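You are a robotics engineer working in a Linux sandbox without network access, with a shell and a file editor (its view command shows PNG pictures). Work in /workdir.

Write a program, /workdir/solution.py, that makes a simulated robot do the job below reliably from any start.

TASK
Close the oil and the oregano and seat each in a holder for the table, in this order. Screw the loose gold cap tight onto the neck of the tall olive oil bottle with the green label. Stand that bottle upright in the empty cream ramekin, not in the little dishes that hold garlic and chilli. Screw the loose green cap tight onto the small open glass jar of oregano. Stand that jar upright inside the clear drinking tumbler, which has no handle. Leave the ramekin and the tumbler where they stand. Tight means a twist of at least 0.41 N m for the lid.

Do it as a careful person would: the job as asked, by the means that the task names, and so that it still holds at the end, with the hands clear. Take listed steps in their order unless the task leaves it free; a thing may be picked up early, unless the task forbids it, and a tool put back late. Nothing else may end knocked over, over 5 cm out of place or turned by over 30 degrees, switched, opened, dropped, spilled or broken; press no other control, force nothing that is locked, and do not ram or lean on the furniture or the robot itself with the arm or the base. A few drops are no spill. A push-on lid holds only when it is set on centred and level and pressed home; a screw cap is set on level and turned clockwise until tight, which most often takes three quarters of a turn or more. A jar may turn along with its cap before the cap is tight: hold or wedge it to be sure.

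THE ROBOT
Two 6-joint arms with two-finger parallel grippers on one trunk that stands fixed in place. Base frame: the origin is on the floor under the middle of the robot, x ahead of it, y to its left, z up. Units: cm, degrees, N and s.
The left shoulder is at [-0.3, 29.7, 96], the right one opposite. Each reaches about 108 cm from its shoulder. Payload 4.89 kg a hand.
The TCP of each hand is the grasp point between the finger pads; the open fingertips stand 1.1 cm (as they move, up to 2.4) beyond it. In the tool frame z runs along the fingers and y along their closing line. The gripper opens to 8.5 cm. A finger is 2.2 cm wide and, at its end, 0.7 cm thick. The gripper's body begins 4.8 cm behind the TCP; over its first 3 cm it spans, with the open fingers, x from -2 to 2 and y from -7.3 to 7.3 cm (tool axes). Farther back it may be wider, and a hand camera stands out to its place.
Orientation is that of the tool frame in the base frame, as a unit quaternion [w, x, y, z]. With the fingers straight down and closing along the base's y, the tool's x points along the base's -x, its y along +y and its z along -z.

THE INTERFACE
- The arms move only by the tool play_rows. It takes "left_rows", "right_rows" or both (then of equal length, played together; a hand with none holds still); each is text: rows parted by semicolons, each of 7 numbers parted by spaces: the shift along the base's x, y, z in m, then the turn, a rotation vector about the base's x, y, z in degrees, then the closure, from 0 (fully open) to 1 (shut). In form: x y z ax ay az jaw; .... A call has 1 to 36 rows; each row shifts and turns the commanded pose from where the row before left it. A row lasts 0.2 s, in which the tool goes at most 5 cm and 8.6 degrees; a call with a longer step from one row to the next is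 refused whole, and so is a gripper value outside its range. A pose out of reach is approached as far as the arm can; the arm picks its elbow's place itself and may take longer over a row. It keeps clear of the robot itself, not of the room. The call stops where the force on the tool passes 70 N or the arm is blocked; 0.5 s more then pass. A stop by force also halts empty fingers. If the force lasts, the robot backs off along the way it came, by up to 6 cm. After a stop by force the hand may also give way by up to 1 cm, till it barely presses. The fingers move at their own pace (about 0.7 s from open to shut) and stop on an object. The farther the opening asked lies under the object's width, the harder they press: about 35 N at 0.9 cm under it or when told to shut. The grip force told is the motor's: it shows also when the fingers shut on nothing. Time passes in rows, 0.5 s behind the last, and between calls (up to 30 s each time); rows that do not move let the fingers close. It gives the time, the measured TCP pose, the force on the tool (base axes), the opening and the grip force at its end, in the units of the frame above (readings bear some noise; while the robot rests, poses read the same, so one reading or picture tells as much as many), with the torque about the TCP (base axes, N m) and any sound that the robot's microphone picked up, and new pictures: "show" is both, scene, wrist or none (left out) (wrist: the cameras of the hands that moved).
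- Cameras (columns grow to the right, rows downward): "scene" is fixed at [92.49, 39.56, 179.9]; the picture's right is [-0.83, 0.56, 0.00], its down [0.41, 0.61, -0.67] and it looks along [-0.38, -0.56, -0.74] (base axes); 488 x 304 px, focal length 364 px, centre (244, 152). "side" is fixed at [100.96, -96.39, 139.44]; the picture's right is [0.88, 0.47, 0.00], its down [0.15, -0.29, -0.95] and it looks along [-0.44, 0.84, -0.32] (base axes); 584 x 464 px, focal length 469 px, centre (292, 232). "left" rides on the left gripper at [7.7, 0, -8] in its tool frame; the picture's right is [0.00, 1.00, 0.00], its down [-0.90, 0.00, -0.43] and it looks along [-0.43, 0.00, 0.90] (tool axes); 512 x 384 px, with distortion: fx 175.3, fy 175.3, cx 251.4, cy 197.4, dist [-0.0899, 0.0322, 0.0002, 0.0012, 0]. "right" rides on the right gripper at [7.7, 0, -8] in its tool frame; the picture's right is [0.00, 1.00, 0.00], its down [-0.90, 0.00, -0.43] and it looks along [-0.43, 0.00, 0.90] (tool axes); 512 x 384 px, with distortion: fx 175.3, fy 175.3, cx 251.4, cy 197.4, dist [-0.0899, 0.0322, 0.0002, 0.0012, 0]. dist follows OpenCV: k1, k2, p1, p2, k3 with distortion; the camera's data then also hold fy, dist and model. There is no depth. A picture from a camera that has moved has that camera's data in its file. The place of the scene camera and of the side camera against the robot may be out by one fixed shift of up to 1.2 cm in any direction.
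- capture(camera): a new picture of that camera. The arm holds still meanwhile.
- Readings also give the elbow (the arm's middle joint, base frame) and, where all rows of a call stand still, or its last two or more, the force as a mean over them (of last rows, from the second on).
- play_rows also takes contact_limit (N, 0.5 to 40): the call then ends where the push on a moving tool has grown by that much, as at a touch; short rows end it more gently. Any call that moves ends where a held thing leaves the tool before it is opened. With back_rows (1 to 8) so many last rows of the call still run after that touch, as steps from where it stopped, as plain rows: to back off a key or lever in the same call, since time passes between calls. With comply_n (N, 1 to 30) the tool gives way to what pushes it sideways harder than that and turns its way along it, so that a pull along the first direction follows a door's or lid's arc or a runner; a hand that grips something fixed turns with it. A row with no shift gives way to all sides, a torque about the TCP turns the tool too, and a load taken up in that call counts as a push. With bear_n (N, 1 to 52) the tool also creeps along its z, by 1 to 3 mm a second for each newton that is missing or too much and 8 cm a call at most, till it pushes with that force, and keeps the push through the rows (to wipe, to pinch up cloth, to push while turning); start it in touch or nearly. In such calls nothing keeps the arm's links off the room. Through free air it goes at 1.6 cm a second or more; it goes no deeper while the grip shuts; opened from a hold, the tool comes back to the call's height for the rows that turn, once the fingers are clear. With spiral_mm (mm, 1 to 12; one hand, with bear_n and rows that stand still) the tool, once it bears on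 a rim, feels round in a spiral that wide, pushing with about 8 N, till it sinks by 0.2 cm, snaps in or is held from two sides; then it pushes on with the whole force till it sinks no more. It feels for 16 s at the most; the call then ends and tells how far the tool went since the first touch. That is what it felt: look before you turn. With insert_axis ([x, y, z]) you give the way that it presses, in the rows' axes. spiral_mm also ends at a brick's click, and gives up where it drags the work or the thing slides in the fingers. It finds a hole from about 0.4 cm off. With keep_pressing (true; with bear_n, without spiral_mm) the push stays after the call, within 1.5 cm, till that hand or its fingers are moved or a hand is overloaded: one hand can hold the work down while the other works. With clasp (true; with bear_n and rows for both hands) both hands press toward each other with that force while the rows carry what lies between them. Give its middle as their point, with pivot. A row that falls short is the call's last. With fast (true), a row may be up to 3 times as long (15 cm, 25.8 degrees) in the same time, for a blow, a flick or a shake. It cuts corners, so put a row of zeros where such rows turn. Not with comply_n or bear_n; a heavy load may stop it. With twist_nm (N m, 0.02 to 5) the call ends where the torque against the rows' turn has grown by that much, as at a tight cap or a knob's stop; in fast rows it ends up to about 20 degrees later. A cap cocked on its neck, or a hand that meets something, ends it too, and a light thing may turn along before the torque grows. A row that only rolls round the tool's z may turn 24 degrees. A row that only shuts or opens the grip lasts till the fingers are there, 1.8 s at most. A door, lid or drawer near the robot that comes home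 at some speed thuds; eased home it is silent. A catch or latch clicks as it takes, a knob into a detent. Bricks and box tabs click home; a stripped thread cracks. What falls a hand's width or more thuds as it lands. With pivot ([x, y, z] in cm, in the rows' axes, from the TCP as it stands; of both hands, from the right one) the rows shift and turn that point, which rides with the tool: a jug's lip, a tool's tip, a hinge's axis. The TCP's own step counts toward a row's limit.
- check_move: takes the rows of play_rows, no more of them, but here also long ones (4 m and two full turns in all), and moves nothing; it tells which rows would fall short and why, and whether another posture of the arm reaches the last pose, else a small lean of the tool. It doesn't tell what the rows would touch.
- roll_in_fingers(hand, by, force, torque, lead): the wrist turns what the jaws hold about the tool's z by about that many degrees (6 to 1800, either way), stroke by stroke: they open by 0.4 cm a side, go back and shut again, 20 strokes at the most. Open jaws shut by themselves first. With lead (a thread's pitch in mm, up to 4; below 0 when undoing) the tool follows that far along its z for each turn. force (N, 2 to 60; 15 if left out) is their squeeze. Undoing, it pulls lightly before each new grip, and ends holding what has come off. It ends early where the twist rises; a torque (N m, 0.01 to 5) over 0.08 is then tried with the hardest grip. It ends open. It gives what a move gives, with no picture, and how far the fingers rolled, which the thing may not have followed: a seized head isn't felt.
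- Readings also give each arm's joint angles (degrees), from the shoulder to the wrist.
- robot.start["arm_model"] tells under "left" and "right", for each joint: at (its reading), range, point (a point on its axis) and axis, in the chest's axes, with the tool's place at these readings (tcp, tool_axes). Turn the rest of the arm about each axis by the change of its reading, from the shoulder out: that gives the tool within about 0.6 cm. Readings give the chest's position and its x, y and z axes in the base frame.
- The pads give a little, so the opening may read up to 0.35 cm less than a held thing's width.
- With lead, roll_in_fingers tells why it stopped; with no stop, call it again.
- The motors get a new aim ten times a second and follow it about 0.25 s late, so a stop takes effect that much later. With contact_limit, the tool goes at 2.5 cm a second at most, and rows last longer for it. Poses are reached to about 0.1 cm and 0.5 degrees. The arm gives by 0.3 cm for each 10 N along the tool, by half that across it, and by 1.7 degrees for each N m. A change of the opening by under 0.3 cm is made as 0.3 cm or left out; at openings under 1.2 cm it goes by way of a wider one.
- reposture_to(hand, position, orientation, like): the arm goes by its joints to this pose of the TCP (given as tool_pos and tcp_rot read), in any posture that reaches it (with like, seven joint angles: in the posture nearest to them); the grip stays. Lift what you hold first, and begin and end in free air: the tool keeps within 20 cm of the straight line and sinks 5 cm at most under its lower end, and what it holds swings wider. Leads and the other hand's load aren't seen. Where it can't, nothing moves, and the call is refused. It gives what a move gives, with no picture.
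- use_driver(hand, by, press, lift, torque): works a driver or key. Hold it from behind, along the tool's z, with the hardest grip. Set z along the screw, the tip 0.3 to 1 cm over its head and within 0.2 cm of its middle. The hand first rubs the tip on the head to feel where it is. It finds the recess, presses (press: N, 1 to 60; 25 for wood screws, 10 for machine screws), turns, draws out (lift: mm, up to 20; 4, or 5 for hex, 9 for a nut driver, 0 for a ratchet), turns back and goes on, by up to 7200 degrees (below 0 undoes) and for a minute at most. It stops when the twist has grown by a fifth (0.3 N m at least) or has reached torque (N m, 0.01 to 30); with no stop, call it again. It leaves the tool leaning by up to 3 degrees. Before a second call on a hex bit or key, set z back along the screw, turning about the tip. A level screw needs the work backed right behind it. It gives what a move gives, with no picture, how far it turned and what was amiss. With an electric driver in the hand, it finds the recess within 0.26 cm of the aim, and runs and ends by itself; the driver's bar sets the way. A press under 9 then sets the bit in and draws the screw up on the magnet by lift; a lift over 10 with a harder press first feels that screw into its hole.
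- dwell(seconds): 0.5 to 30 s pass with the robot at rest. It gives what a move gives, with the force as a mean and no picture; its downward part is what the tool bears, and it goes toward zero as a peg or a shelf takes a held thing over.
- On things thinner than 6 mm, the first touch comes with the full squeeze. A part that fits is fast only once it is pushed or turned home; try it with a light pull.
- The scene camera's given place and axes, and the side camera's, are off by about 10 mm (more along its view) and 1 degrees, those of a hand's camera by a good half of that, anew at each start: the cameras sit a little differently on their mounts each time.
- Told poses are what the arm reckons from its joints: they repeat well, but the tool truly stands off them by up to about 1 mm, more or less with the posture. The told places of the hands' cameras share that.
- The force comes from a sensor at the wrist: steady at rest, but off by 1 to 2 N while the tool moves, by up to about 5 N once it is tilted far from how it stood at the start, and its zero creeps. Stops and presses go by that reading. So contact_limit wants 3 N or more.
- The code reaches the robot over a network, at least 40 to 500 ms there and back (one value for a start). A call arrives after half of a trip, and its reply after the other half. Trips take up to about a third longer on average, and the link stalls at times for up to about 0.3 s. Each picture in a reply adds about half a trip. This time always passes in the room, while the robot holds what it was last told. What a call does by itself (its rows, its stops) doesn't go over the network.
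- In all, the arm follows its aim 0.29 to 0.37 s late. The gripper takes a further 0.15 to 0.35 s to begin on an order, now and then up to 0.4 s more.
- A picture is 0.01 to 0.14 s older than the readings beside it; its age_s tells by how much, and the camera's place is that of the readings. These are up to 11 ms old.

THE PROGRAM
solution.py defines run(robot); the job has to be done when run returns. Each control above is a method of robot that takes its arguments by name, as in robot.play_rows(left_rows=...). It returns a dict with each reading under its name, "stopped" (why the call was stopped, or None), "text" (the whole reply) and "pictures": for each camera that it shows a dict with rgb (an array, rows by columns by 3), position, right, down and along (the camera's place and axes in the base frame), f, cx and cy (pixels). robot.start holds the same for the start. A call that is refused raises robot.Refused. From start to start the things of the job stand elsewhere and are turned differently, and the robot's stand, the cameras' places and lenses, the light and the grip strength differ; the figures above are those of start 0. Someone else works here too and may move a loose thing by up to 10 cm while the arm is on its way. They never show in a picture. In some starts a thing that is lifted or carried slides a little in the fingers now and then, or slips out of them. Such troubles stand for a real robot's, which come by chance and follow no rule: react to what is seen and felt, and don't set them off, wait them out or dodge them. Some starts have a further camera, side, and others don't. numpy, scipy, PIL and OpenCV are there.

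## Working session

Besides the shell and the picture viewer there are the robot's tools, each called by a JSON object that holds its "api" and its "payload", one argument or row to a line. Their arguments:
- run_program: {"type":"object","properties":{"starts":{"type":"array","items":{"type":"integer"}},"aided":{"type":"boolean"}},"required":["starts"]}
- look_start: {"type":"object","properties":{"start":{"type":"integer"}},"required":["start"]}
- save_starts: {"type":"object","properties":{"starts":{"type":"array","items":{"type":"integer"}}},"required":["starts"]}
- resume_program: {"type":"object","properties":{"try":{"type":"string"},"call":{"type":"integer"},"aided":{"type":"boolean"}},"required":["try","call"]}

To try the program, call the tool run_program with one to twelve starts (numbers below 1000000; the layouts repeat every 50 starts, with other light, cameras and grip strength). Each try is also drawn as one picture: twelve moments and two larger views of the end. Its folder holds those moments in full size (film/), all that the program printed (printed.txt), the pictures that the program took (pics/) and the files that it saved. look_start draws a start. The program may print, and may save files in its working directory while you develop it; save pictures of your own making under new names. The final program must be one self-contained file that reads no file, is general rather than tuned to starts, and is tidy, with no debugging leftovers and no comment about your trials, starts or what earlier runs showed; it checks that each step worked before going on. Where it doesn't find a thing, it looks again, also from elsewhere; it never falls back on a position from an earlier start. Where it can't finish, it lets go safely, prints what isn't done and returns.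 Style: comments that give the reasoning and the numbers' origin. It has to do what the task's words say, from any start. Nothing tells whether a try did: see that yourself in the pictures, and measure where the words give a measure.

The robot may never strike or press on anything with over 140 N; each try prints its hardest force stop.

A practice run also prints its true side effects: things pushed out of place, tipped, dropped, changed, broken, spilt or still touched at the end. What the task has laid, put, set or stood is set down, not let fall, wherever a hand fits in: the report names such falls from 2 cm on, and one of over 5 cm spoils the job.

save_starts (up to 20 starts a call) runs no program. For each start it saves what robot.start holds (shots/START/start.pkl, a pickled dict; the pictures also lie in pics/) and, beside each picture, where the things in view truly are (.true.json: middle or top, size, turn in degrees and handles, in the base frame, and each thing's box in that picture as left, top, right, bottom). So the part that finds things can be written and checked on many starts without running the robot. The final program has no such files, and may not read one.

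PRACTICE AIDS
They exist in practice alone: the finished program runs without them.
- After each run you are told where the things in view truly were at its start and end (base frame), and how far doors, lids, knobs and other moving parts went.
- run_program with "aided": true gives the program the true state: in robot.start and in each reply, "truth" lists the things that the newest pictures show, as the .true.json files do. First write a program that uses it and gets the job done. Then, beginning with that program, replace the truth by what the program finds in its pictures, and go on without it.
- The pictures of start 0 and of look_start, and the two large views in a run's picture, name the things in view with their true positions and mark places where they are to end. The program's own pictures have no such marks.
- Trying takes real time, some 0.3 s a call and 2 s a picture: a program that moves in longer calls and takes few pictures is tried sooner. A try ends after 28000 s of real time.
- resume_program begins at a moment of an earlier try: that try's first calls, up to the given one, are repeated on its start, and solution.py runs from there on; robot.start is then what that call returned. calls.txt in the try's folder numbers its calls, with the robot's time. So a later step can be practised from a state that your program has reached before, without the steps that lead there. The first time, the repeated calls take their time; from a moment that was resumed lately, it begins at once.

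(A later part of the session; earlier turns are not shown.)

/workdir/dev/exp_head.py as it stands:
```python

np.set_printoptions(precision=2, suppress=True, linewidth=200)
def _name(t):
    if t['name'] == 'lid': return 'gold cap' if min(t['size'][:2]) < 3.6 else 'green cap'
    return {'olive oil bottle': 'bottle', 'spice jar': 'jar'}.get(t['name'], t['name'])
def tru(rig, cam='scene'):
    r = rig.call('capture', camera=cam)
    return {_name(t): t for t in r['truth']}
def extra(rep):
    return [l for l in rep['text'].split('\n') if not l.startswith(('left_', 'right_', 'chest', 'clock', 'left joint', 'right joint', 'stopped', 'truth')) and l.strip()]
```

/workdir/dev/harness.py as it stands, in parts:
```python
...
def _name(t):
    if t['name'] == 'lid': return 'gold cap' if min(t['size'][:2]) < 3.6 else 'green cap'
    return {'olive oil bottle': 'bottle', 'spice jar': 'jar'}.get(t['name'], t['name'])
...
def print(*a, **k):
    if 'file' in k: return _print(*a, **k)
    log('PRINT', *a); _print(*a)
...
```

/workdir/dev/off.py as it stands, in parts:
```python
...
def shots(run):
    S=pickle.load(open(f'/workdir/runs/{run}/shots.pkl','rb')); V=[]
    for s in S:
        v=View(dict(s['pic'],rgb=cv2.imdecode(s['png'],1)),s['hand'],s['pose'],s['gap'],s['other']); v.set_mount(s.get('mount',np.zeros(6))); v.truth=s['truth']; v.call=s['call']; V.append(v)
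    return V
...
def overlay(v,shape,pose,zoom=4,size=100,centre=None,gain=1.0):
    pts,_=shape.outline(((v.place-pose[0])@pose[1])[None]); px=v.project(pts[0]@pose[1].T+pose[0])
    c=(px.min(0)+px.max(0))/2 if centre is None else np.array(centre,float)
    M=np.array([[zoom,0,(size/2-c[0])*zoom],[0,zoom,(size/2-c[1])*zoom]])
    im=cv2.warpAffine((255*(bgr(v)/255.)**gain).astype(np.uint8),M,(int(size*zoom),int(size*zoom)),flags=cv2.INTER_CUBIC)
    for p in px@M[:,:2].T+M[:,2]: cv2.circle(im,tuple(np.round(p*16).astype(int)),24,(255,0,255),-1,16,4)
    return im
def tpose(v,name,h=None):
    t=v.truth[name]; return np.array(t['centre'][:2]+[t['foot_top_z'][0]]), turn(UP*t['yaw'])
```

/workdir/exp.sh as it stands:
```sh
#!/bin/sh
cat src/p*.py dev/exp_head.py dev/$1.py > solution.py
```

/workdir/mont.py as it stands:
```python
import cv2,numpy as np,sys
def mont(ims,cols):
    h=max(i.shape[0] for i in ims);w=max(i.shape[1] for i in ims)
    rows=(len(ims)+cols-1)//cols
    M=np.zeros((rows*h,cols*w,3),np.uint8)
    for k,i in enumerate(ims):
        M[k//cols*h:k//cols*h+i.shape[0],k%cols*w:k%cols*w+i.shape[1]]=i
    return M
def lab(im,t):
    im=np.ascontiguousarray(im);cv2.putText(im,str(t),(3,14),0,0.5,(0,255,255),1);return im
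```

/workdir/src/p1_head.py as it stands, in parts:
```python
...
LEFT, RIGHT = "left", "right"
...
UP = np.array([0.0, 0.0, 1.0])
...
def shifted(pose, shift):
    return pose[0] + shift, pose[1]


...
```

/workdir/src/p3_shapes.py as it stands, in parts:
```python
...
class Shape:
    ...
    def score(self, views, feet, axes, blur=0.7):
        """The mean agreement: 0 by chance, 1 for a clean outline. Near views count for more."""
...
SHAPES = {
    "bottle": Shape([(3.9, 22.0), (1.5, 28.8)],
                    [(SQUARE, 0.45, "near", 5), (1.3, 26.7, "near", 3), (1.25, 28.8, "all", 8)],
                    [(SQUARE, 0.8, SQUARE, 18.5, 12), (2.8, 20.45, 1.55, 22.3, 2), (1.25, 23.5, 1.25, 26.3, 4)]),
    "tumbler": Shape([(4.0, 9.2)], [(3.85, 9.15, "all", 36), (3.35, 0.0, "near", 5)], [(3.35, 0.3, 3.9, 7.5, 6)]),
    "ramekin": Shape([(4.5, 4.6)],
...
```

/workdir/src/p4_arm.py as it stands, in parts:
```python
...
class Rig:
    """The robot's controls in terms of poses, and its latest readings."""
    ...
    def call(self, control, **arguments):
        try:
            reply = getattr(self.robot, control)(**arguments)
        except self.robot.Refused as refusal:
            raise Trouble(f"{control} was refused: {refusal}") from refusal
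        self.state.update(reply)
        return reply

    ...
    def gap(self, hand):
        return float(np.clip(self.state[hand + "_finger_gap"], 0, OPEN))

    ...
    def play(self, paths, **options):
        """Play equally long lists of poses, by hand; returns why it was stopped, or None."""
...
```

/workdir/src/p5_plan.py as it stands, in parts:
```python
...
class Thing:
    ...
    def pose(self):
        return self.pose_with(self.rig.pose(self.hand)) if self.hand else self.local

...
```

```bash
cd /workdir; for s in 7 14; do echo "== $s"; grep -B12 -A3 "PRINT Trouble in standing the jar in the tumbler: the right" runs/015_start$s/log.txt | cut -c1-200; done; echo == 5; grep -v "side force" runs/015_start5/log.txt | grep -A100 "take green cap" | grep -v "candidates [tg].* survey" | cut -c1-190 | head -64
```

```text
== 7
 575.4   call 228 roll_in_fingers ['fingers rolled: 298.0', 'strokes: 4']
 575.4     rolled (298.0, True)
 579.5   call 230 play_rows STOP stopped in row 7 (right hand): the force on the tool changed by as much as was asked; the commanded pose now l
 583.1 > stand jar tumbler (call 232)
 587.4 > release jar (call 233)
 602.2     candidates tumbler [56, 57] 0.80 0.80 [ 80.2 -43.9] | 0.23 0.23 [ 86.8 -32.2] err [ 0.07 -0.01  0.  ] tilt 0.0/0
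 602.2 > take jar [ 80.17 -43.91  92.6 ] (call 240)
 612.0     candidates jar [58, 59] 0.75 0.75 [72.5  9.5] | 0.21 0.21 [61.8 -2.6] err [ 0.01 -0.05  0.  ] tilt 0.0/0
 615.0     confirm jar [58, 59, 60] score 0.75 True [72.51  9.47 91.4 ] err [ 0.01 -0.03  0.  ] tilt 0.0/0  
 623.4     shut_on jar  [72.51  9.46 91.4 ] err [ 0.01 -0.04  0.  ] tilt 0.0/0 gap 3.88 
 628.2   call 252 play_rows STOP stopped in row 5 (right hand): the held thing left the tool; the commanded pose is now the measured one
 628.2   call 252 play_rows ['heard: thud']
 628.2 PRINT Trouble in standing the jar in the tumbler: the right hand was stopped: stopped in row 5 (right hand): the held thing left the tool; the commanded pose is now the measured one.
 628.2 > let_go (call 252)
 631.8 > survey (call 253)
 663.6     candidates tumbler survey 0.59 0.59 [ 80.4 -44.2] | 0.22 0.22 [ 67.3 -61.4] err [ 0.34 -0.28  0.  ] tilt 0.0/0
== 14
 532.8   call 201 roll_in_fingers STOP the twist at the wrist rose to the torque asked for
 532.8   call 201 roll_in_fingers ['fingers rolled: 300.0', 'strokes: 4']
 532.8     rolled (300.0, True)
 537.0   call 203 play_rows STOP stopped in row 9 (right hand): the force on the tool changed by as much as was asked; the commanded pose now l
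 540.2 > stand jar tumbler (call 205)
 544.7 > release jar (call 206)
 560.1     candidates tumbler [53, 54] 0.83 0.83 [ 79.5 -28.6] | 0.26 0.26 [ 86.2 -25.3] err [-0.09 -0.07  0.  ] tilt 0.0/0
 560.1 > take jar [ 79.51 -28.57  92.6 ] (call 213)
 567.9     candidates jar [55, 56] 0.76 0.76 [ 84.8 -18.2] | 0.27 0.27 [ 87.6 -14.6] err [-0.01 -0.01  0.  ] tilt 0.0/0
 570.5     confirm jar [55, 56, 57] score 0.75 True [ 84.81 -18.23  91.4 ] err [ 0.01 -0.03  0.  ] tilt 0.0/0  
 580.0     shut_on jar  [ 84.81 -18.24  91.4 ] err [ 0.01 -0.04  0.  ] tilt 0.0/0 gap 3.89 
 582.5   call 225 play_rows STOP stopped in row 12 (right hand): the held thing left the tool; the commanded pose is now the measured one
 582.5 PRINT Trouble in standing the jar in the tumbler: the right hand was stopped: stopped in row 12 (right hand): the held thing left the tool; the commanded pose is now the measured one.
 582.5 > let_go (call 225)
 586.1 > survey (call 226)
 614.5     candidates tumbler survey 0.63 0.63 [ 79.7 -28.5] | 0.24 0.24 [89.7 40. ] err [0.08 0.02 0.  ] tilt 0.0/0
== 5
 258.8 > take green cap [ 74.13 -23.78 101.4 ] (call 110)
 270.3     candidates green cap [28, 29] 0.92 0.92 [65. -5.] | -0.07 0.24 [ 64.  -10.2] err [ 0.02 -0.01  0.  ] tilt 0.0/0
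 272.8     confirm green cap [28, 29, 30] score 0.92 True [65.04 -5.01 91.4 ] err [ 0.04 -0.01  0.  ] tilt 0.0/0  
 282.6     shut_on green cap  [65.05 -5.02 91.4 ] err [ 0.05 -0.02  0.  ] tilt 0.0/0 gap 3.89 
 296.9     carry green cap  [75.01 -8.41 92.28] err [ 0.01 -0.11 -0.12] tilt 0.4/3 gap 3.89 F [-0.4, -0.2, 0.1] T [0.03, -0.03, 0.01]
 298.7     lower green cap -0.0499947584778937 [74.97 -8.39 91.35] err [-0.03 -0.09 -0.15] tilt 0.0/3 gap 3.89 F [-0.3, -0.2, 1.2] T [0.07, 0.04, 0.0]
 298.7 > take jar (call 125)
 306.7     candidates jar [31, 32] 0.36 0.36 [ 73.7 -23.7] | 0.26 0.26 [ 77.1 -26.4] err [-0.44  0.04  0.  ] tilt 0.0/0
 313.6     candidates jar [33, 34, 35] 0.32 0.32 [ 73.2 -23.5] | 0.30 0.30 [ 77.  -26.1] err [-0.88  0.16  0.  ] tilt 0.0/0
 317.2     candidates jar [36, 37] 0.38 0.38 [ 73.2 -23.5] | 0.37 0.37 [ 77.4 -26.1] err [-0.88  0.2   0.  ] tilt 0.0/0
 317.2 PRINT Trouble in screwing the green cap onto the jar: the jar is not where it was seen.
 317.2 > let_go (call 140)
 318.9     lower green cap -0.0499947584778937 [74.96 -8.36 91.35] err [-0.04 -0.06 -0.15] tilt 0.0/3 gap 3.89 F [-0.1, -0.2, 0.9] T [0.07, -0.02, 0.02]
 318.9 > release green cap (call 141)
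 333.7 > survey (call 145)
 362.3     candidates jar survey 0.54 0.54 [ 74.2 -23.8] | 0.30 0.30 [ 62.2 -55. ] err [ 0.13 -0.1   0.  ] tilt 0.0/0
 362.3 > take green cap [ 74.23 -23.8  101.4 ] (call 166)
 374.7     candidates green cap [50, 51] 0.91 0.91 [75.  -8.3] | 0.09 0.49 [88.7 -2.3] err [0.02 0.01 0.  ] tilt 0.0/0
 377.1     confirm green cap [50, 51, 52] score 0.92 True [75.04 -8.25 91.4 ] err [0.04 0.05 0.  ] tilt 0.0/0  
 385.4     shut_on green cap  [75.06 -8.3  91.4 ] err [0.06 0.   0.  ] tilt 0.0/0 gap 3.91 
 393.9     carry green cap  [75.08 -8.27 92.29] err [-0.01 -0.07 -0.01] tilt 0.2/0 gap 3.91 F [-0.5, -0.8, -0.3] T [0.13, -0.06, 0.01]
 395.6     lower green cap -0.009994083392896869 [75.06 -8.28 91.39] err [-0.03 -0.08 -0.01] tilt 0.2/0 gap 3.91 F [-0.3, -0.6, 0.9] T [0.11, -0.02, 0.02]
 395.6 > take jar (call 179)
 403.2     candidates jar [53, 54] 0.39 0.39 [ 73.9 -23.8] | 0.27 0.27 [ 81.3 -12.6] err [-0.25 -0.15  0.  ] tilt 0.0/0
 409.7     candidates jar [55, 56, 57] 0.34 0.34 [ 73.3 -23.5] | 0.28 0.28 [ 77.  -26.1] err [-0.85  0.2   0.  ] tilt 0.0/0
 413.2     candidates jar [58, 59] 0.38 0.38 [ 73.4 -23.5] | 0.34 0.34 [ 77.2 -26.1] err [-0.74  0.16  0.  ] tilt 0.0/0
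 413.2 PRINT Trouble in screwing the green cap onto the jar: the jar is not where it was seen.
 413.2 > let_go (call 194)
 414.7     lower green cap 6.286504552122096e-05 [75.04 -8.3  91.4 ] err [-0.05 -0.1   0.  ] tilt 0.3/0 gap 3.91 F [-0.1, -0.3, 1.2] T [0.04, 0.06, 0.02]
 414.7 > release green cap (call 195)
 427.9 > survey (call 199)
 456.2     candidates jar survey 0.53 0.53 [ 74.3 -23.8] | 0.24 0.24 [ 57.1 -50.6] err [ 0.15 -0.12  0.  ] tilt 0.0/0
 456.2 > take green cap [ 74.25 -23.82 101.4 ] (call 220)
 468.4     candidates green cap [72, 73] 0.92 0.92 [75.1 -8.2] | 0.11 0.51 [88.6 -2.2] err [ 0.02 -0.01  0.  ] tilt 0.0/0
 470.9     confirm green cap [72, 73, 74] score 0.92 True [75.12 -8.21 91.4 ] err [ 0.02 -0.01  0.  ] tilt 0.0/0  
 480.0     shut_on green cap  [75.13 -8.23 91.4 ] err [0.03 0.07 0.  ] tilt 0.0/0 gap 3.91 
 488.4     carry green cap  [75.12 -8.22 92.36] err [ 0.01 -0.02  0.36] tilt 0.4/2 gap 3.89 F [-0.5, 0.1, 0.8] T [0.0, -0.03, 0.0]
 489.8     lower green cap 0.43019262967769123 [75.11 -8.21 91.83] err [ 0.   -0.01  0.33] tilt 0.4/2 gap 3.89 F [-0.1, -0.8, 1.0] T [0.11, 0.04, 0.01]
 489.8 > take jar (call 234)
 497.4     candidates jar [75, 76] 0.34 0.34 [ 73.6 -23.6] | 0.27 0.27 [ 77.1 -26.4] err [-0.52  0.08  0.  ] tilt 0.0/0
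 503.9     candidates jar [77, 78, 79] 0.31 0.31 [ 73.4 -23.6] | 0.30 0.30 [ 81.3 -13.1] err [-0.74  0.14  0.  ] tilt 0.0/0
 507.5     candidates jar [80, 81] 0.37 0.37 [ 73.3 -23.6] | 0.35 0.35 [ 81.4 -13.1] err [-0.85  0.14  0.  ] tilt 0.0/0
 507.5 PRINT Trouble in screwing the green cap onto the jar: the jar is not where it was seen.
 507.5 > let_go (call 249)
 509.1     lower green cap 0.43019262967769123 [75.09 -8.2  91.83] err [-0.02 -0.    0.33] tilt 0.4/2 gap 3.89 F [0.1, -0.1, 0.8] T [0.03, 0.09, 0.01]
 509.1 > release green cap (call 250)
 522.9 > survey (call 254)
 551.3     candidates jar survey 0.53 0.53 [ 74.2 -23.7] | 0.27 0.27 [ 62.5 -54.6] err [ 0.05 -0.04  0.  ] tilt 0.0/0
 551.3 > take green cap [ 74.15 -23.74 101.4 ] (call 275)
 563.9     candidates green cap [94, 95] 0.92 0.92 [75.1 -8.1] | 0.11 0.51 [88.7 -2.3] err [ 0.02 -0.05  0.  ] tilt 0.0/0
 566.4     confirm green cap [94, 95, 96] score 0.92 True [75.14 -8.13 91.4 ] err [ 0.04 -0.03  0.  ] tilt 0.0/0  
 574.2     shut_on green cap  [75.14 -8.13 91.4 ] err [ 0.04 -0.03  0.  ] tilt 0.0/0 gap 3.89 
 582.0     carry green cap  [75.12 -8.12 92.24] err [ 0.02 -0.02 -0.06] tilt 0.2/0 gap 3.89 F [-0.3, -0.4, 0.5] T [0.07, 0.0, -0.01]
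 583.7     lower green cap -0.00998197275430357 [75.14 -8.11 91.39] err [ 0.04 -0.01 -0.01] tilt 0.2/0 gap 3.89 F [-0.8, -0.2, 1.7] T [0.08, -0.01, 0.03]
 583.7 > take jar (call 288)
 591.5     candidates jar [97, 98] 0.37 0.37 [ 73.4 -23.5] | 0.29 0.29 [ 75.5 -24.9] err [-0.7   0.18  0.  ] tilt 0.0/0
 598.0     candidates jar [99, 100, 101] 0.35 0.35 [ 73.4 -23.6] | 0.29 0.29 [ 77.1 -26.2] err [-0.71  0.05  0.  ] tilt 0.0/0
 601.6     candidates jar [102, 103] 0.35 0.35 [ 73.4 -23.6] | 0.32 0.32 [ 77.1 -25.9] err [-0.75  0.11  0.  ] tilt 0.0/0
 601.6 PRINT Trouble in screwing the green cap onto the jar: the jar is not where it was seen.
 601.6 > let_go (call 303)
 603.2     lower green cap -0.00998197275430357 [75.15 -8.13 91.39] err [ 0.05 -0.03 -0.01] tilt 0.2/0 gap 3.89 F [-0.4, -0.1, -0.1] T [0.05, -0.03, -0.01]
 603.2 > release green cap (call 304)
 615.8 > survey (call 308)
 644.2     candidates jar survey 0.54 0.54 [ 74.3 -23.8] | 0.31 0.31 [ 62.2 -54.7] err [ 0.15 -0.08  0.  ] tilt 0.0/0
```

```bash
cd /workdir && grep '!! moved' runs/01[35]_start*/log.txt | cut -c1-170; grep -h "candidates jar \[\|confirm jar" runs/01[35]_start*/log.txt | cut -c12-140 | grep -v "0\.[12][0-9] 0\.[12][0-9] \[.*|" | awk '{print}' | sed 's/tilt.*//' | grep confirm | cut -c1-120; cat > dev/t10.py <<'E'
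exec(open('/workdir/dev/off.py').read())
V=shots('015_start5'); ims=[]
for i in (31,32,33,34,35,36):
    v=V[i]; ims.append(overlay(v,SHAPES['jar'],tpose(v,'jar'),zoom=3,size=130)); print(i,SHAPES['jar'].score([v],*tpose(v,'jar')),v.place)
cv2.imwrite('v/a.png',np.vstack([np.hstack(ims[:3]),np.hstack(ims[3:])]))
E
python dev/t10.py
```

```text
runs/013_start5/log.txt: 371.1   !! moved bottle [59.7, 23.8, 105.9] -> [50.4, 23.9, 106.4] tilt 4 calls 154 155
runs/013_start5/log.txt: 373.4   !! moved bottle [50.4, 23.9, 106.4] -> [741.1, -62.7, -5997.2] tilt 79 calls 155 156
runs/015_start5/log.txt: 900.7   !! moved green cap [70.7, -21.8, 97.0] -> [66.9, -22.1, 92.3] tilt 180 calls 440 441
runs/015_start5/log.txt: 909.2   !! moved jar [72.8, -23.1, 96.2] -> [76.3, -14.1, 93.6] tilt 90 calls 444 445
runs/015_start5/log.txt: 909.2   !! moved green cap [66.9, -22.1, 92.3] -> [65.8, -22.7, 92.3] tilt 180 calls 444 445
runs/015_start5/log.txt: 913.9   !! moved jar [76.3, -14.1, 93.6] -> [77.7, -12.3, 93.6] tilt 90 calls 445 446
confirm jar [33, 34, 35] score 0.55 True [ 72.49 -11.39  91.4 ] err [ 0.09 -0.39  0.  ] 
confirm jar [38, 39, 40] score 0.80 True [ 72.25 -11.41  91.4 ] err [ 0.05 -0.11  0.  ] 
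confirm jar [42, 43] score 0.62 True [ 78.07 -51.79  92.6 ] err [-0.03 -0.19  0.  ] 
confirm jar [50, 51, 52] score 0.48 True [ 67.74 -24.45  91.4 ] err [0.04 0.15 0.  ] 
confirm jar [55, 56, 57] score 0.77 True [ 67.74 -24.46  91.4 ] err [-0.16  0.14  0.  ] 
confirm jar [59, 60] score 0.58 True [ 76.71 -26.25  92.6 ] err [-0.09  0.15  0.  ] 
confirm jar [66, 67, 68] score 0.56 True [82.04  9.56 91.4 ] err [0.04 0.16 0.  ] 
confirm jar [72, 73, 74] score 0.48 True [76.17  4.79 91.4 ] err [0.07 0.09 0.  ] 
confirm jar [77, 78, 79] score 0.72 True [75.99  4.95 91.4 ] err [-0.01  0.05  0.  ] 
confirm jar [81, 82] score 0.59 True [ 63.97 -31.01  92.6 ] err [-0.03  0.09  0.  ] 
confirm jar [50, 51, 52] score 0.62 True [ 80.71 -12.24  91.4 ] err [-0.09 -0.04  0.  ] 
confirm jar [55, 56, 57] score 0.81 True [ 80.61 -12.25  91.4 ] err [ 0.11 -0.15  0.  ] 
confirm jar [59, 60] score 0.66 True [ 66.1  -16.87  92.6 ] err [ 0.1  -0.17  0.  ] 
confirm jar [33, 34, 35] score 0.42 True [ 67.57 -19.79  91.4 ] err [ 0.07 -0.09  0.  ] 
confirm jar [38, 39, 40] score 0.80 True [ 67.34 -19.63  91.4 ] err [-0.06  0.07  0.  ] 
confirm jar [42, 43] score 0.60 True [ 73.77 -39.15  92.6 ] err [-0.03  0.05  0.  ] 
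confirm jar [76, 77, 78] score 0.52 True [ 64.92 -21.11  91.4 ] err [-0.08 -0.01  0.  ] 
confirm jar [81, 82, 83] score 0.80 True [ 64.84 -20.99  91.4 ] err [-0.06  0.11  0.  ] 
confirm jar [85, 86] score 0.58 True [ 63.49 -46.25  92.6 ] err [-0.11  0.15  0.  ] 
confirm jar [30, 31, 32] score 0.70 True [83.37 -1.82 91.4 ] err [ 0.07 -0.02  0.  ] 
confirm jar [36, 37, 38] score 0.54 True [81.63 -3.89 91.4 ] err [0.13 0.01 0.  ] 
confirm jar [41, 42, 43] score 0.80 True [81.4 -3.8 91.4] err [-0.  0.  0.] 
confirm jar [45, 46] score 0.61 True [ 80.41 -23.55  92.6 ] err [ 0.01 -0.05  0.  ] 
confirm jar [62, 63, 64] score 0.61 True [86.79 -0.13 91.4 ] err [-0.01 -0.13  0.  ] 
confirm jar [68, 69, 70] score 0.56 True [83.23 -8.36 91.4 ] err [-0.17 -0.06  0.  ] 
confirm jar [73, 74, 75] score 0.80 True [83.27 -8.4  91.4 ] err [-0.03 -0.1   0.  ] 
confirm jar [77, 78] score 0.61 True [ 86.69 -26.63  92.6 ] err [-0.11 -0.13  0.  ] 
confirm jar [50, 51, 52] score 0.50 True [ 84.93 -18.21  91.4 ] err [0.03 0.09 0.  ] 
confirm jar [55, 56, 57] score 0.75 True [ 84.81 -18.23  91.4 ] err [ 0.01 -0.03  0.  ] 
confirm jar [146, 147, 148] score 0.38 True [ 73.38 -23.48  91.4 ] err [-0.72  0.22  0.  ] 
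confirm jar [47, 48, 49] score 0.67 True [79.39 12.16 91.4 ] err [-0.01 -0.04  0.  ] 
confirm jar [53, 54, 55] score 0.60 True [72.99  9.52 91.4 ] err [-0.01  0.02  0.  ] 
confirm jar [58, 59, 60] score 0.75 True [72.51  9.47 91.4 ] err [ 0.01 -0.03  0.  ] 
confirm jar [33, 34, 35] score 0.47 True [82.91 -8.14 91.4 ] err [-0.09 -0.04  0.  ] 
confirm jar [38, 39, 40] score 0.78 True [82.83 -8.2  91.4 ] err [-0.07 -0.1   0.  ] 
confirm jar [42, 43] score 0.58 True [ 69.54 -19.63  92.6 ] err [-0.06 -0.03  0.  ] 
confirm jar [31, 32, 33] score 0.52 True [57.34 10.77 91.4 ] err [-0.26  0.17  0.  ] 
confirm jar [36, 37, 38] score 0.79 True [57.39 10.8  91.4 ] err [-0.11  0.1   0.  ] 
confirm jar [40, 41] score 0.62 True [ 78.03 -37.55  92.6 ] err [-0.17  0.15  0.  ] 
31 [0.34] [ 52.13 -11.87 119.94]
32 [0.31] [ 54.59  -8.22 119.81]
33 [0.33] [ 53.3  -10.03 119.83]
34 [0.22] [ 60.42   3.94 123.44]
35 [0.33] [ 53.28 -10.07 119.91]
36 [0.34] [ 53.33 -10.01 119.78]
```

View /workdir/v/a.png

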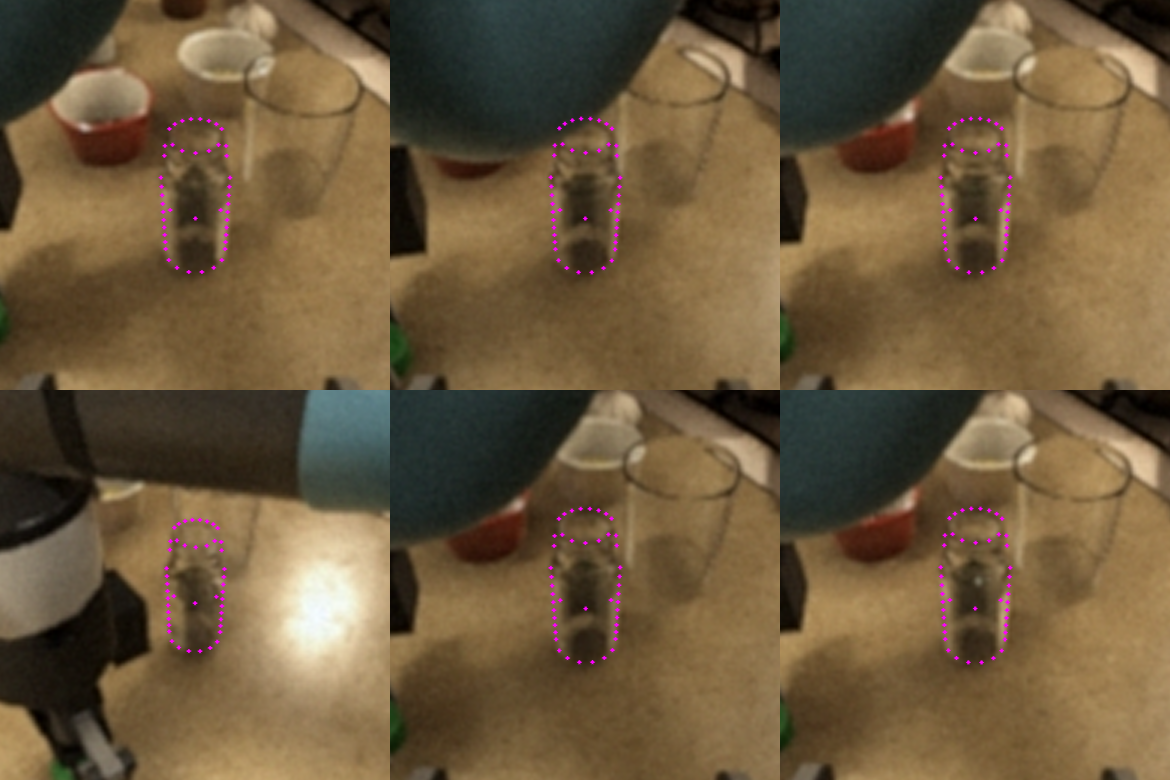

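```bash
cd /workdir && grep -A40 "confirm jar \[146" runs/015_start5/log.txt | cut -c1-200; grep -B6 -A3 "closed to 6.7" runs/015_start1[04]/log.txt | cut -c17-190; ls runs/015_start12/*.pkl; grep -B4 -A1 "no free way" runs/015_start12/log.txt | cut -c1-180
```

```text
 792.5     confirm jar [146, 147, 148] score 0.38 True [ 73.38 -23.48  91.4 ] err [-0.72  0.22  0.  ] tilt 0.0/0  
 802.1     shut_on jar  [ 73.38 -23.48  91.4 ] err [-0.62  0.42  0.  ] tilt 0.0/1 gap 4.27 
 802.1 > seat green cap jar (call 418)
 816.4     carry green cap  [ 73.46 -23.42 103.29] err [-0.04 -0.03 -0.01] tilt 0.4/1 gap 3.89 F [-0.3, -0.7, 0.1] T [0.11, 0.01, -0.01]
 821.2     lower green cap 1.120514908212627 [ 73.4  -23.41 101.41] err [-0.01 -0.01  0.01] tilt 0.3/0 gap 3.89 F [-0.7, 0.0, 1.2] T [0.04, -0.07, 0.01]
 822.5        side force [-0.4, -0.3, 0.3]
 823.9        side force [-0.6, -0.3, 0.2]
 825.2        side force [-0.3, -0.8, 0.0]
 825.2     caught green cap False [ 73.33 -23.46 101.51] err [-0.08  0.04  0.01] tilt 0.3/0 gap 3.89 
 842.5   call 428 play_rows ['the right tool went since the first touch: [0.61, -0.06, 0.01]']
 845.2        side force [-1.5, -2.7, 6.4]
 846.6        side force [-0.6, 0.6, 3.9]
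 847.9        side force [-0.8, -1.1, 2.9]
 847.9     caught green cap True [ 73.46 -23.65 101.4 ] err [-0.05  0.05 -0.  ] tilt 0.3/0 gap 3.89 
 847.9     insert green cap  [ 73.46 -23.65 101.4 ] err [-0.05  0.05 -0.  ] tilt 0.3/0 gap 3.89 F [-0.8, -1.1, 2.9] T [0.05, 0.01, -0.02]
 849.6 > tighten green cap jar (call 433)
 856.4 > roll 720 0.55 (call 437)
 870.0   call 438 roll_in_fingers STOP the twist at the wrist rose to the torque asked for
 870.0   call 438 roll_in_fingers ['fingers rolled: 14.0', 'strokes: 2']
 870.0     rolled (14.0, True)
 870.0 > roll -104.0 0.8250000000000001 (call 438)
 897.6   call 439 roll_in_fingers ['fingers rolled: -104.0', 'strokes: 3']
 897.6     rolled (104.0, False)
 899.2 PRINT Trouble in screwing the green cap onto the jar: the green cap has fallen off.
 899.2 > let_go (call 440)
 900.7   !! moved green cap [70.7, -21.8, 97.0] -> [66.9, -22.1, 92.3] tilt 180 calls 440 441
 900.7   call 441 play_rows STOP stopped in row 4 (right hand): the held thing left the tool; the commanded pose is now the measured one
 900.7 PRINT Trouble in letting go: the right hand was stopped: stopped in row 4 (right hand): the held thing left the tool; the commanded pose is now the measured one.
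 900.7 > let_go (call 441)
 904.8     lower jar -0.23906576150478998 [ 73.37 -23.49  91.16] err [-0.64  0.51 -0.44] tilt 0.2/25 gap 4.15 F [1.9, -4.3, 4.6] T [0.45, 0.34, 0.36]
 904.8 > release jar (call 443)
 909.2   !! moved jar [72.8, -23.1, 96.2] -> [76.3, -14.1, 93.6] tilt 90 calls 444 445
 909.2   !! moved green cap [66.9, -22.1, 92.3] -> [65.8, -22.7, 92.3] tilt 180 calls 444 445
 913.9   !! moved jar [76.3, -14.1, 93.6] -> [77.7, -12.3, 93.6] tilt 90 calls 445 446
 913.9 PRINT Not done: screwing the green cap onto the jar; standing the jar in the tumbler
 913.9 cpu 91 calls 446 pics 149
 913.9 truth bottle [72.8, 24.5, 106.6] 0 [92.2, 121.0]
 913.9 truth ramekin [72.8, 24.4, 93.7] 0 [91.4, 96.0]
 913.9 truth jar [77.7, -12.3, 93.6] 90 [90.7, 96.4]
 913.9 truth tumbler [77.0, -33.4, 96.0] 0 [91.4, 100.6]
 913.9 truth gold cap [72.8, 24.5, 120.4] 0 [119.4, 121.4]
/log.txt-  25.2     candidates gold cap survey 0.68 0.68 [62.9  5. ] | 0.30 0.30 [89.3 -6. ] err [-0.07  0.04  0.  ] tilt 0.0/0 (old)
/log.txt-  25.2     candidates jar survey 0.63 0.63 [ 64.9 -21. ] | 0.26 0.26 [ 57.4 -44.7] err [-0.07  0.1   0.  ] tilt 0.0/0
/log.txt-  25.2 > take bottle [66.3 -2.5 91.4] (call 20)
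/log.txt-  45.6     candidates bottle [12, 13] 0.77 0.77 [70.4  8.7] | 0.45 0.45 [71.4  7.2] err [0.05 0.28 0.  ] tilt 0.0/0 yaw 15
/log.txt-  49.6     confirm bottle [12, 13, 14] score 0.81 True [70.35  8.44 91.4 ] err [0.05 0.04 0.  ] tilt 0.0/0 yaw 2  
/log.txt-  61.7 > release bottle (call 33)
/log.txt:  65.8 PRINT Trouble in screwing the gold cap onto the bottle: the fingers closed to 6.7 cm on the bottle.
/log.txt-  65.8 > let_go (call 35)
/log.txt-  69.0 > survey (call 36)
/log.txt-  98.7     candidates bottle survey 0.72 0.72 [70.3  8.5] | 0.43 0.43 [ 57.8 -56.4] err [-0.04  0.08  0.  ] tilt 0.0/0 yaw -0

/log.txt-  23.9     candidates jar survey 0.42 0.42 [ 85.1 -18.3] | 0.32 0.32 [ 62.2 -55.6] err [ 0.23 -0.02  0.  ] tilt 0.0/0
/log.txt-  42.3     candidates jar [12, 13] 0.72 0.72 [ 84.9 -18.3] | 0.30 0.30 [ 88.  -14.9] err [0.02 0.01 0.  ] tilt 0.0/0
/log.txt-  46.0 > take bottle [ 68.3 -20.5  91.4] (call 25)
/log.txt-  54.4     candidates bottle [14, 15] 0.73 0.73 [63.6 14.3] | 0.46 0.46 [65.9 15.4] err [-0.24  0.32  0.  ] tilt 0.0/0 yaw 13
/log.txt-  56.7     confirm bottle [14, 15, 16] score 0.76 True [63.8  14.04 91.4 ] err [0.   0.04 0.  ] tilt 0.0/0 yaw 5  
/log.txt-  67.2 > release bottle (call 37)
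/log.txt:  71.3 PRINT Trouble in screwing the gold cap onto the bottle: the fingers closed to 6.7 cm on the bottle.
/log.txt-  71.3 > let_go (call 39)
/log.txt-  74.4 > survey (call 40)
/log.txt- 102.8     candidates bottle survey 0.81 0.81 [63.9 13.9] | 0.42 0.42 [ 62.9 -56.8] err [ 0.1  -0.06  0.  ] tilt 0.0/0 yaw -2
runs/015_start12/noway96.pkl
runs/015_start12/shots.pkl
 207.9 > take gold cap [ 73.58 -17.4  120.2 ] (call 84)
 217.4     candidates gold cap [34, 35] 0.87 0.87 [75.4 11.7] | -0.01 0.26 [85.8  1.1] err [-0.04 -0.01  0.  ] tilt 0.0/0
 220.2     confirm gold cap [34, 35, 36] score 0.89 True [75.36 11.69 91.4 ] err [-0.04 -0.01  0.  ] tilt 0.0/0  
 230.1     shut_on gold cap  [75.36 11.69 91.4 ] err [-0.04 -0.11  0.  ] tilt 0.0/0 gap 3.23 
 231.5 PRINT Trouble in screwing the gold cap onto the bottle: there is no free way for the right hand.
 231.5 > let_go (call 96)
```

```bash
cd /workdir && cat > dev/exp3.py <<'E'
def run(robot):
    rig = Rig(robot); rig.closure[RIGHT] = 1
    rig.call('capture', camera='scene')
    def show(tag):
        T = {_name(t): t for t in rig.state['truth']}; b = T.get('jar', {})
        print(tag, rig.state['clock'], 'tcp', rig.pose(RIGHT)[0], 'gap', rig.gap(RIGHT), 'grip', rig.state['right_gripper_force'], b.get('centre'), b.get('tilt'))
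    show('held')
    for i in range(14):
        s = rig.play({RIGHT: [rig.pose(RIGHT), shifted(rig.pose(RIGHT), UP * 1.0)]}); show(s and s[:60])
        if s: break
    rig.call('dwell', seconds=3); show('end')
E
./exp.sh exp3
```

```text
(no output)
```

{"api": "resume_program", "payload": {
  "try": "015_start14",
  "call": 224,
  "aided": true
}}

```text
start 14: the program ran to its end; ended at 592 s after 11 calls; force stops 0; side effects: spice jar tipped; spice jar was dropped, not set down; picture: runs/016_start14/film.png
truly, at the start (base frame, cm): olive oil bottle middle [63.8, 14.0, 105.8], turned 9.0 degrees; ramekin middle [66.7, 34.5, 93.7], turned -117.0 degrees; spice jar middle [84.9, -18.3, 96.4], turned 144.0 degrees; tumbler middle [79.6, -28.5, 96.0], turned 91.0 degrees
truly, at the end (base frame, cm): olive oil bottle middle [66.6, 34.5, 106.6], turned 1.0 degrees; ramekin middle [66.7, 34.4, 93.7], turned -117.0 degrees; spice jar middle [67.9, -16.9, 93.6], turned 22.0 degrees; tumbler middle [79.6, -28.5, 96.0], turned 91.0 degrees; lid middle [66.6, 34.5, 120.3], turned 80.0 degrees; chilli dish middle [93.5, -28.0, 93.7], turned -90.0 degrees; lid middle [66.3, -12.7, 93.6], turned 22.0 degrees; fettuccine nest middle [105.3, -17.5, 93.7], turned 10.0 degrees; garlic dish middle [94.5, -40.0, 93.7], turned -90.0 degrees; salt shaker middle [107.0, -32.5, 95.8], turned -90.0 degrees; blue plate middle [110.0, -17.5, 92.2], turned -90.0 degrees; fettuccine nest middle [112.3, -21.6, 93.7], turned -90.0 degrees; fettuccine nest middle [112.3, -13.5, 93.7], turned -40.0 degrees; top drawer middle [90.2, -22.9, 78.5], slid to 0.0 (shut 0.0, open 57.5); garlic bulb middle [104.5, 5.0, 95.2], turned -90.0 degrees; chopping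 board middle [99.7, 6.0, 92.0], turned -87.0 degrees
truly, parts that move: back left burner knob turns from 0 (shut) to 165 (open) degrees: 0 at the start, 0 to 0 on the way, 0 at the end; top drawer slides from 0 (shut) to 575 (open) mm: 0 at the start, 0 to 0 on the way, 0 at the end; second drawer slides from 0 (shut) to 575 (open) mm: 0 at the start, 0 to 0 on the way, 0 at the end
held 580.0 tcp [ 84.57 -18.29 102.11] gap 3.89 grip 39.5 [84.8, -18.2, 96.4] 0
None 581.0 tcp [ 84.57 -18.32 103.06] gap 3.89 grip 39.2 [84.8, -18.2, 97.4] 0
None 581.9 tcp [ 84.55 -18.3  104.09] gap 3.89 grip 39.6 [84.8, -18.2, 98.4] 0
None 582.8 tcp [ 84.58 -18.32 105.11] gap 3.89 grip 39.4 [84.8, -18.2, 99.4] 0
None 583.7 tcp [ 84.59 -18.31 106.13] gap 3.89 grip 39.9 [84.8, -18.2, 100.5] 0
None 584.7 tcp [ 84.62 -18.3  107.09] gap 3.89 grip 39.1 [84.8, -18.2, 101.4] 0
None 585.6 tcp [ 84.64 -18.31 108.05] gap 3.89 grip 39.6 [84.8, -18.2, 102.4] 0
None 586.5 tcp [ 84.6  -18.3  109.09] gap 3.89 grip 39.6 [84.8, -18.2, 103.4] 0
None 587.5 tcp [ 84.64 -18.32 110.09] gap 3.91 grip 0.3 [84.8, -18.2, 103.2] 1
stopped in row 1 (right hand): the held thing left the tool; 588.0 tcp [ 84.62 -18.31 110.35] gap 2.71 grip 1.4 [82.5, -12.6, 95.5] 61
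end 591.5 tcp [ 84.63 -18.31 110.35] gap 0.0 grip 31.6 [67.9, -16.9, 93.6] 90
```

```bash
cd /workdir && ls && wc -l src/*.py && cat build.sh exp.sh && ls runs dev v | head -150
```

```text
__pycache__
build.sh
dev
dump.py
exp.sh
mont.py
pics
plan_all.sh
runs
shots
solution.py
src
src_old
src_v1
start0
v
  119 src/p1_head.py
  186 src/p2_view.py
  170 src/p3_shapes.py
  164 src/p4_arm.py
  309 src/p5_plan.py
  156 src/p6_eyes.py
  390 src/p7_job.py
 1494 total
#!/bin/bash
cd /workdir; cat src/p*.py > solution.py
[ "$1" = dev ] && cat dev/harness.py >> solution.py
python3 -m py_compile solution.py; wc -l solution.py
#!/bin/sh
cat src/p*.py dev/exp_head.py dev/$1.py > solution.py
dev:
a1.py
a2.py
a3.py
a4.py
a5.py
ba.py
cal.py
cal1.py
cal2.py
cam.py
e1.py
e2.py
e3.py
e4.py
e5.py
e6.py
elev.py
exp1.py
exp2.py
exp3.py
exp_head.py
fake.py
fing.py
harness.py
lay.py
learn.py
lib0.py
off.py
t1.py
t10.py
t11.py
t12.py
t2.py
t3.py
t4.py
t5.py
t6.py
t7.py
t8.py
t9.py

runs:
003_start0
004_start0
005_start0
006_start0
007_start0
008_start1
008_start10
008_start11
008_start12
008_start2
008_start3
008_start4
008_start5
008_start6
008_start7
008_start8
008_start9
009_start0
009_start14
009_start17
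009_start21
009_start22
009_start24
009_start26
009_start30
009_start32
009_start35
009_start37
009_start39
010_start0
010_start1
010_start5
011_start1
012_start0
012_start1
012_start5
013_start0
013_start2
013_start3
013_start4
013_start5
013_start6
014_start5
015_start10
015_start11
015_start12
015_start14
015_start5
015_start7
015_start8
015_start9
016_start14

v:
a.png
a.txt
b.png
b.txt
cal0.pkl
h0.txt
h1.txt
o1.txt
o2.txt
off0.pkl
off1.pkl
off10.pkl
off11.pkl
off12.pkl
off14.pkl
off17.pkl
off2.pkl
off21.pkl
off22.pkl
off24.pkl
off26.pkl
off3.pkl
off30.pkl
off32.pkl
off35.pkl
off37.pkl
off39.pkl
off4.pkl
off5.pkl
off6.pkl
off7.pkl
off8.pkl
off9.pkl
s0.txt
s1.txt
t0.txt
t1.txt
x.txt
```

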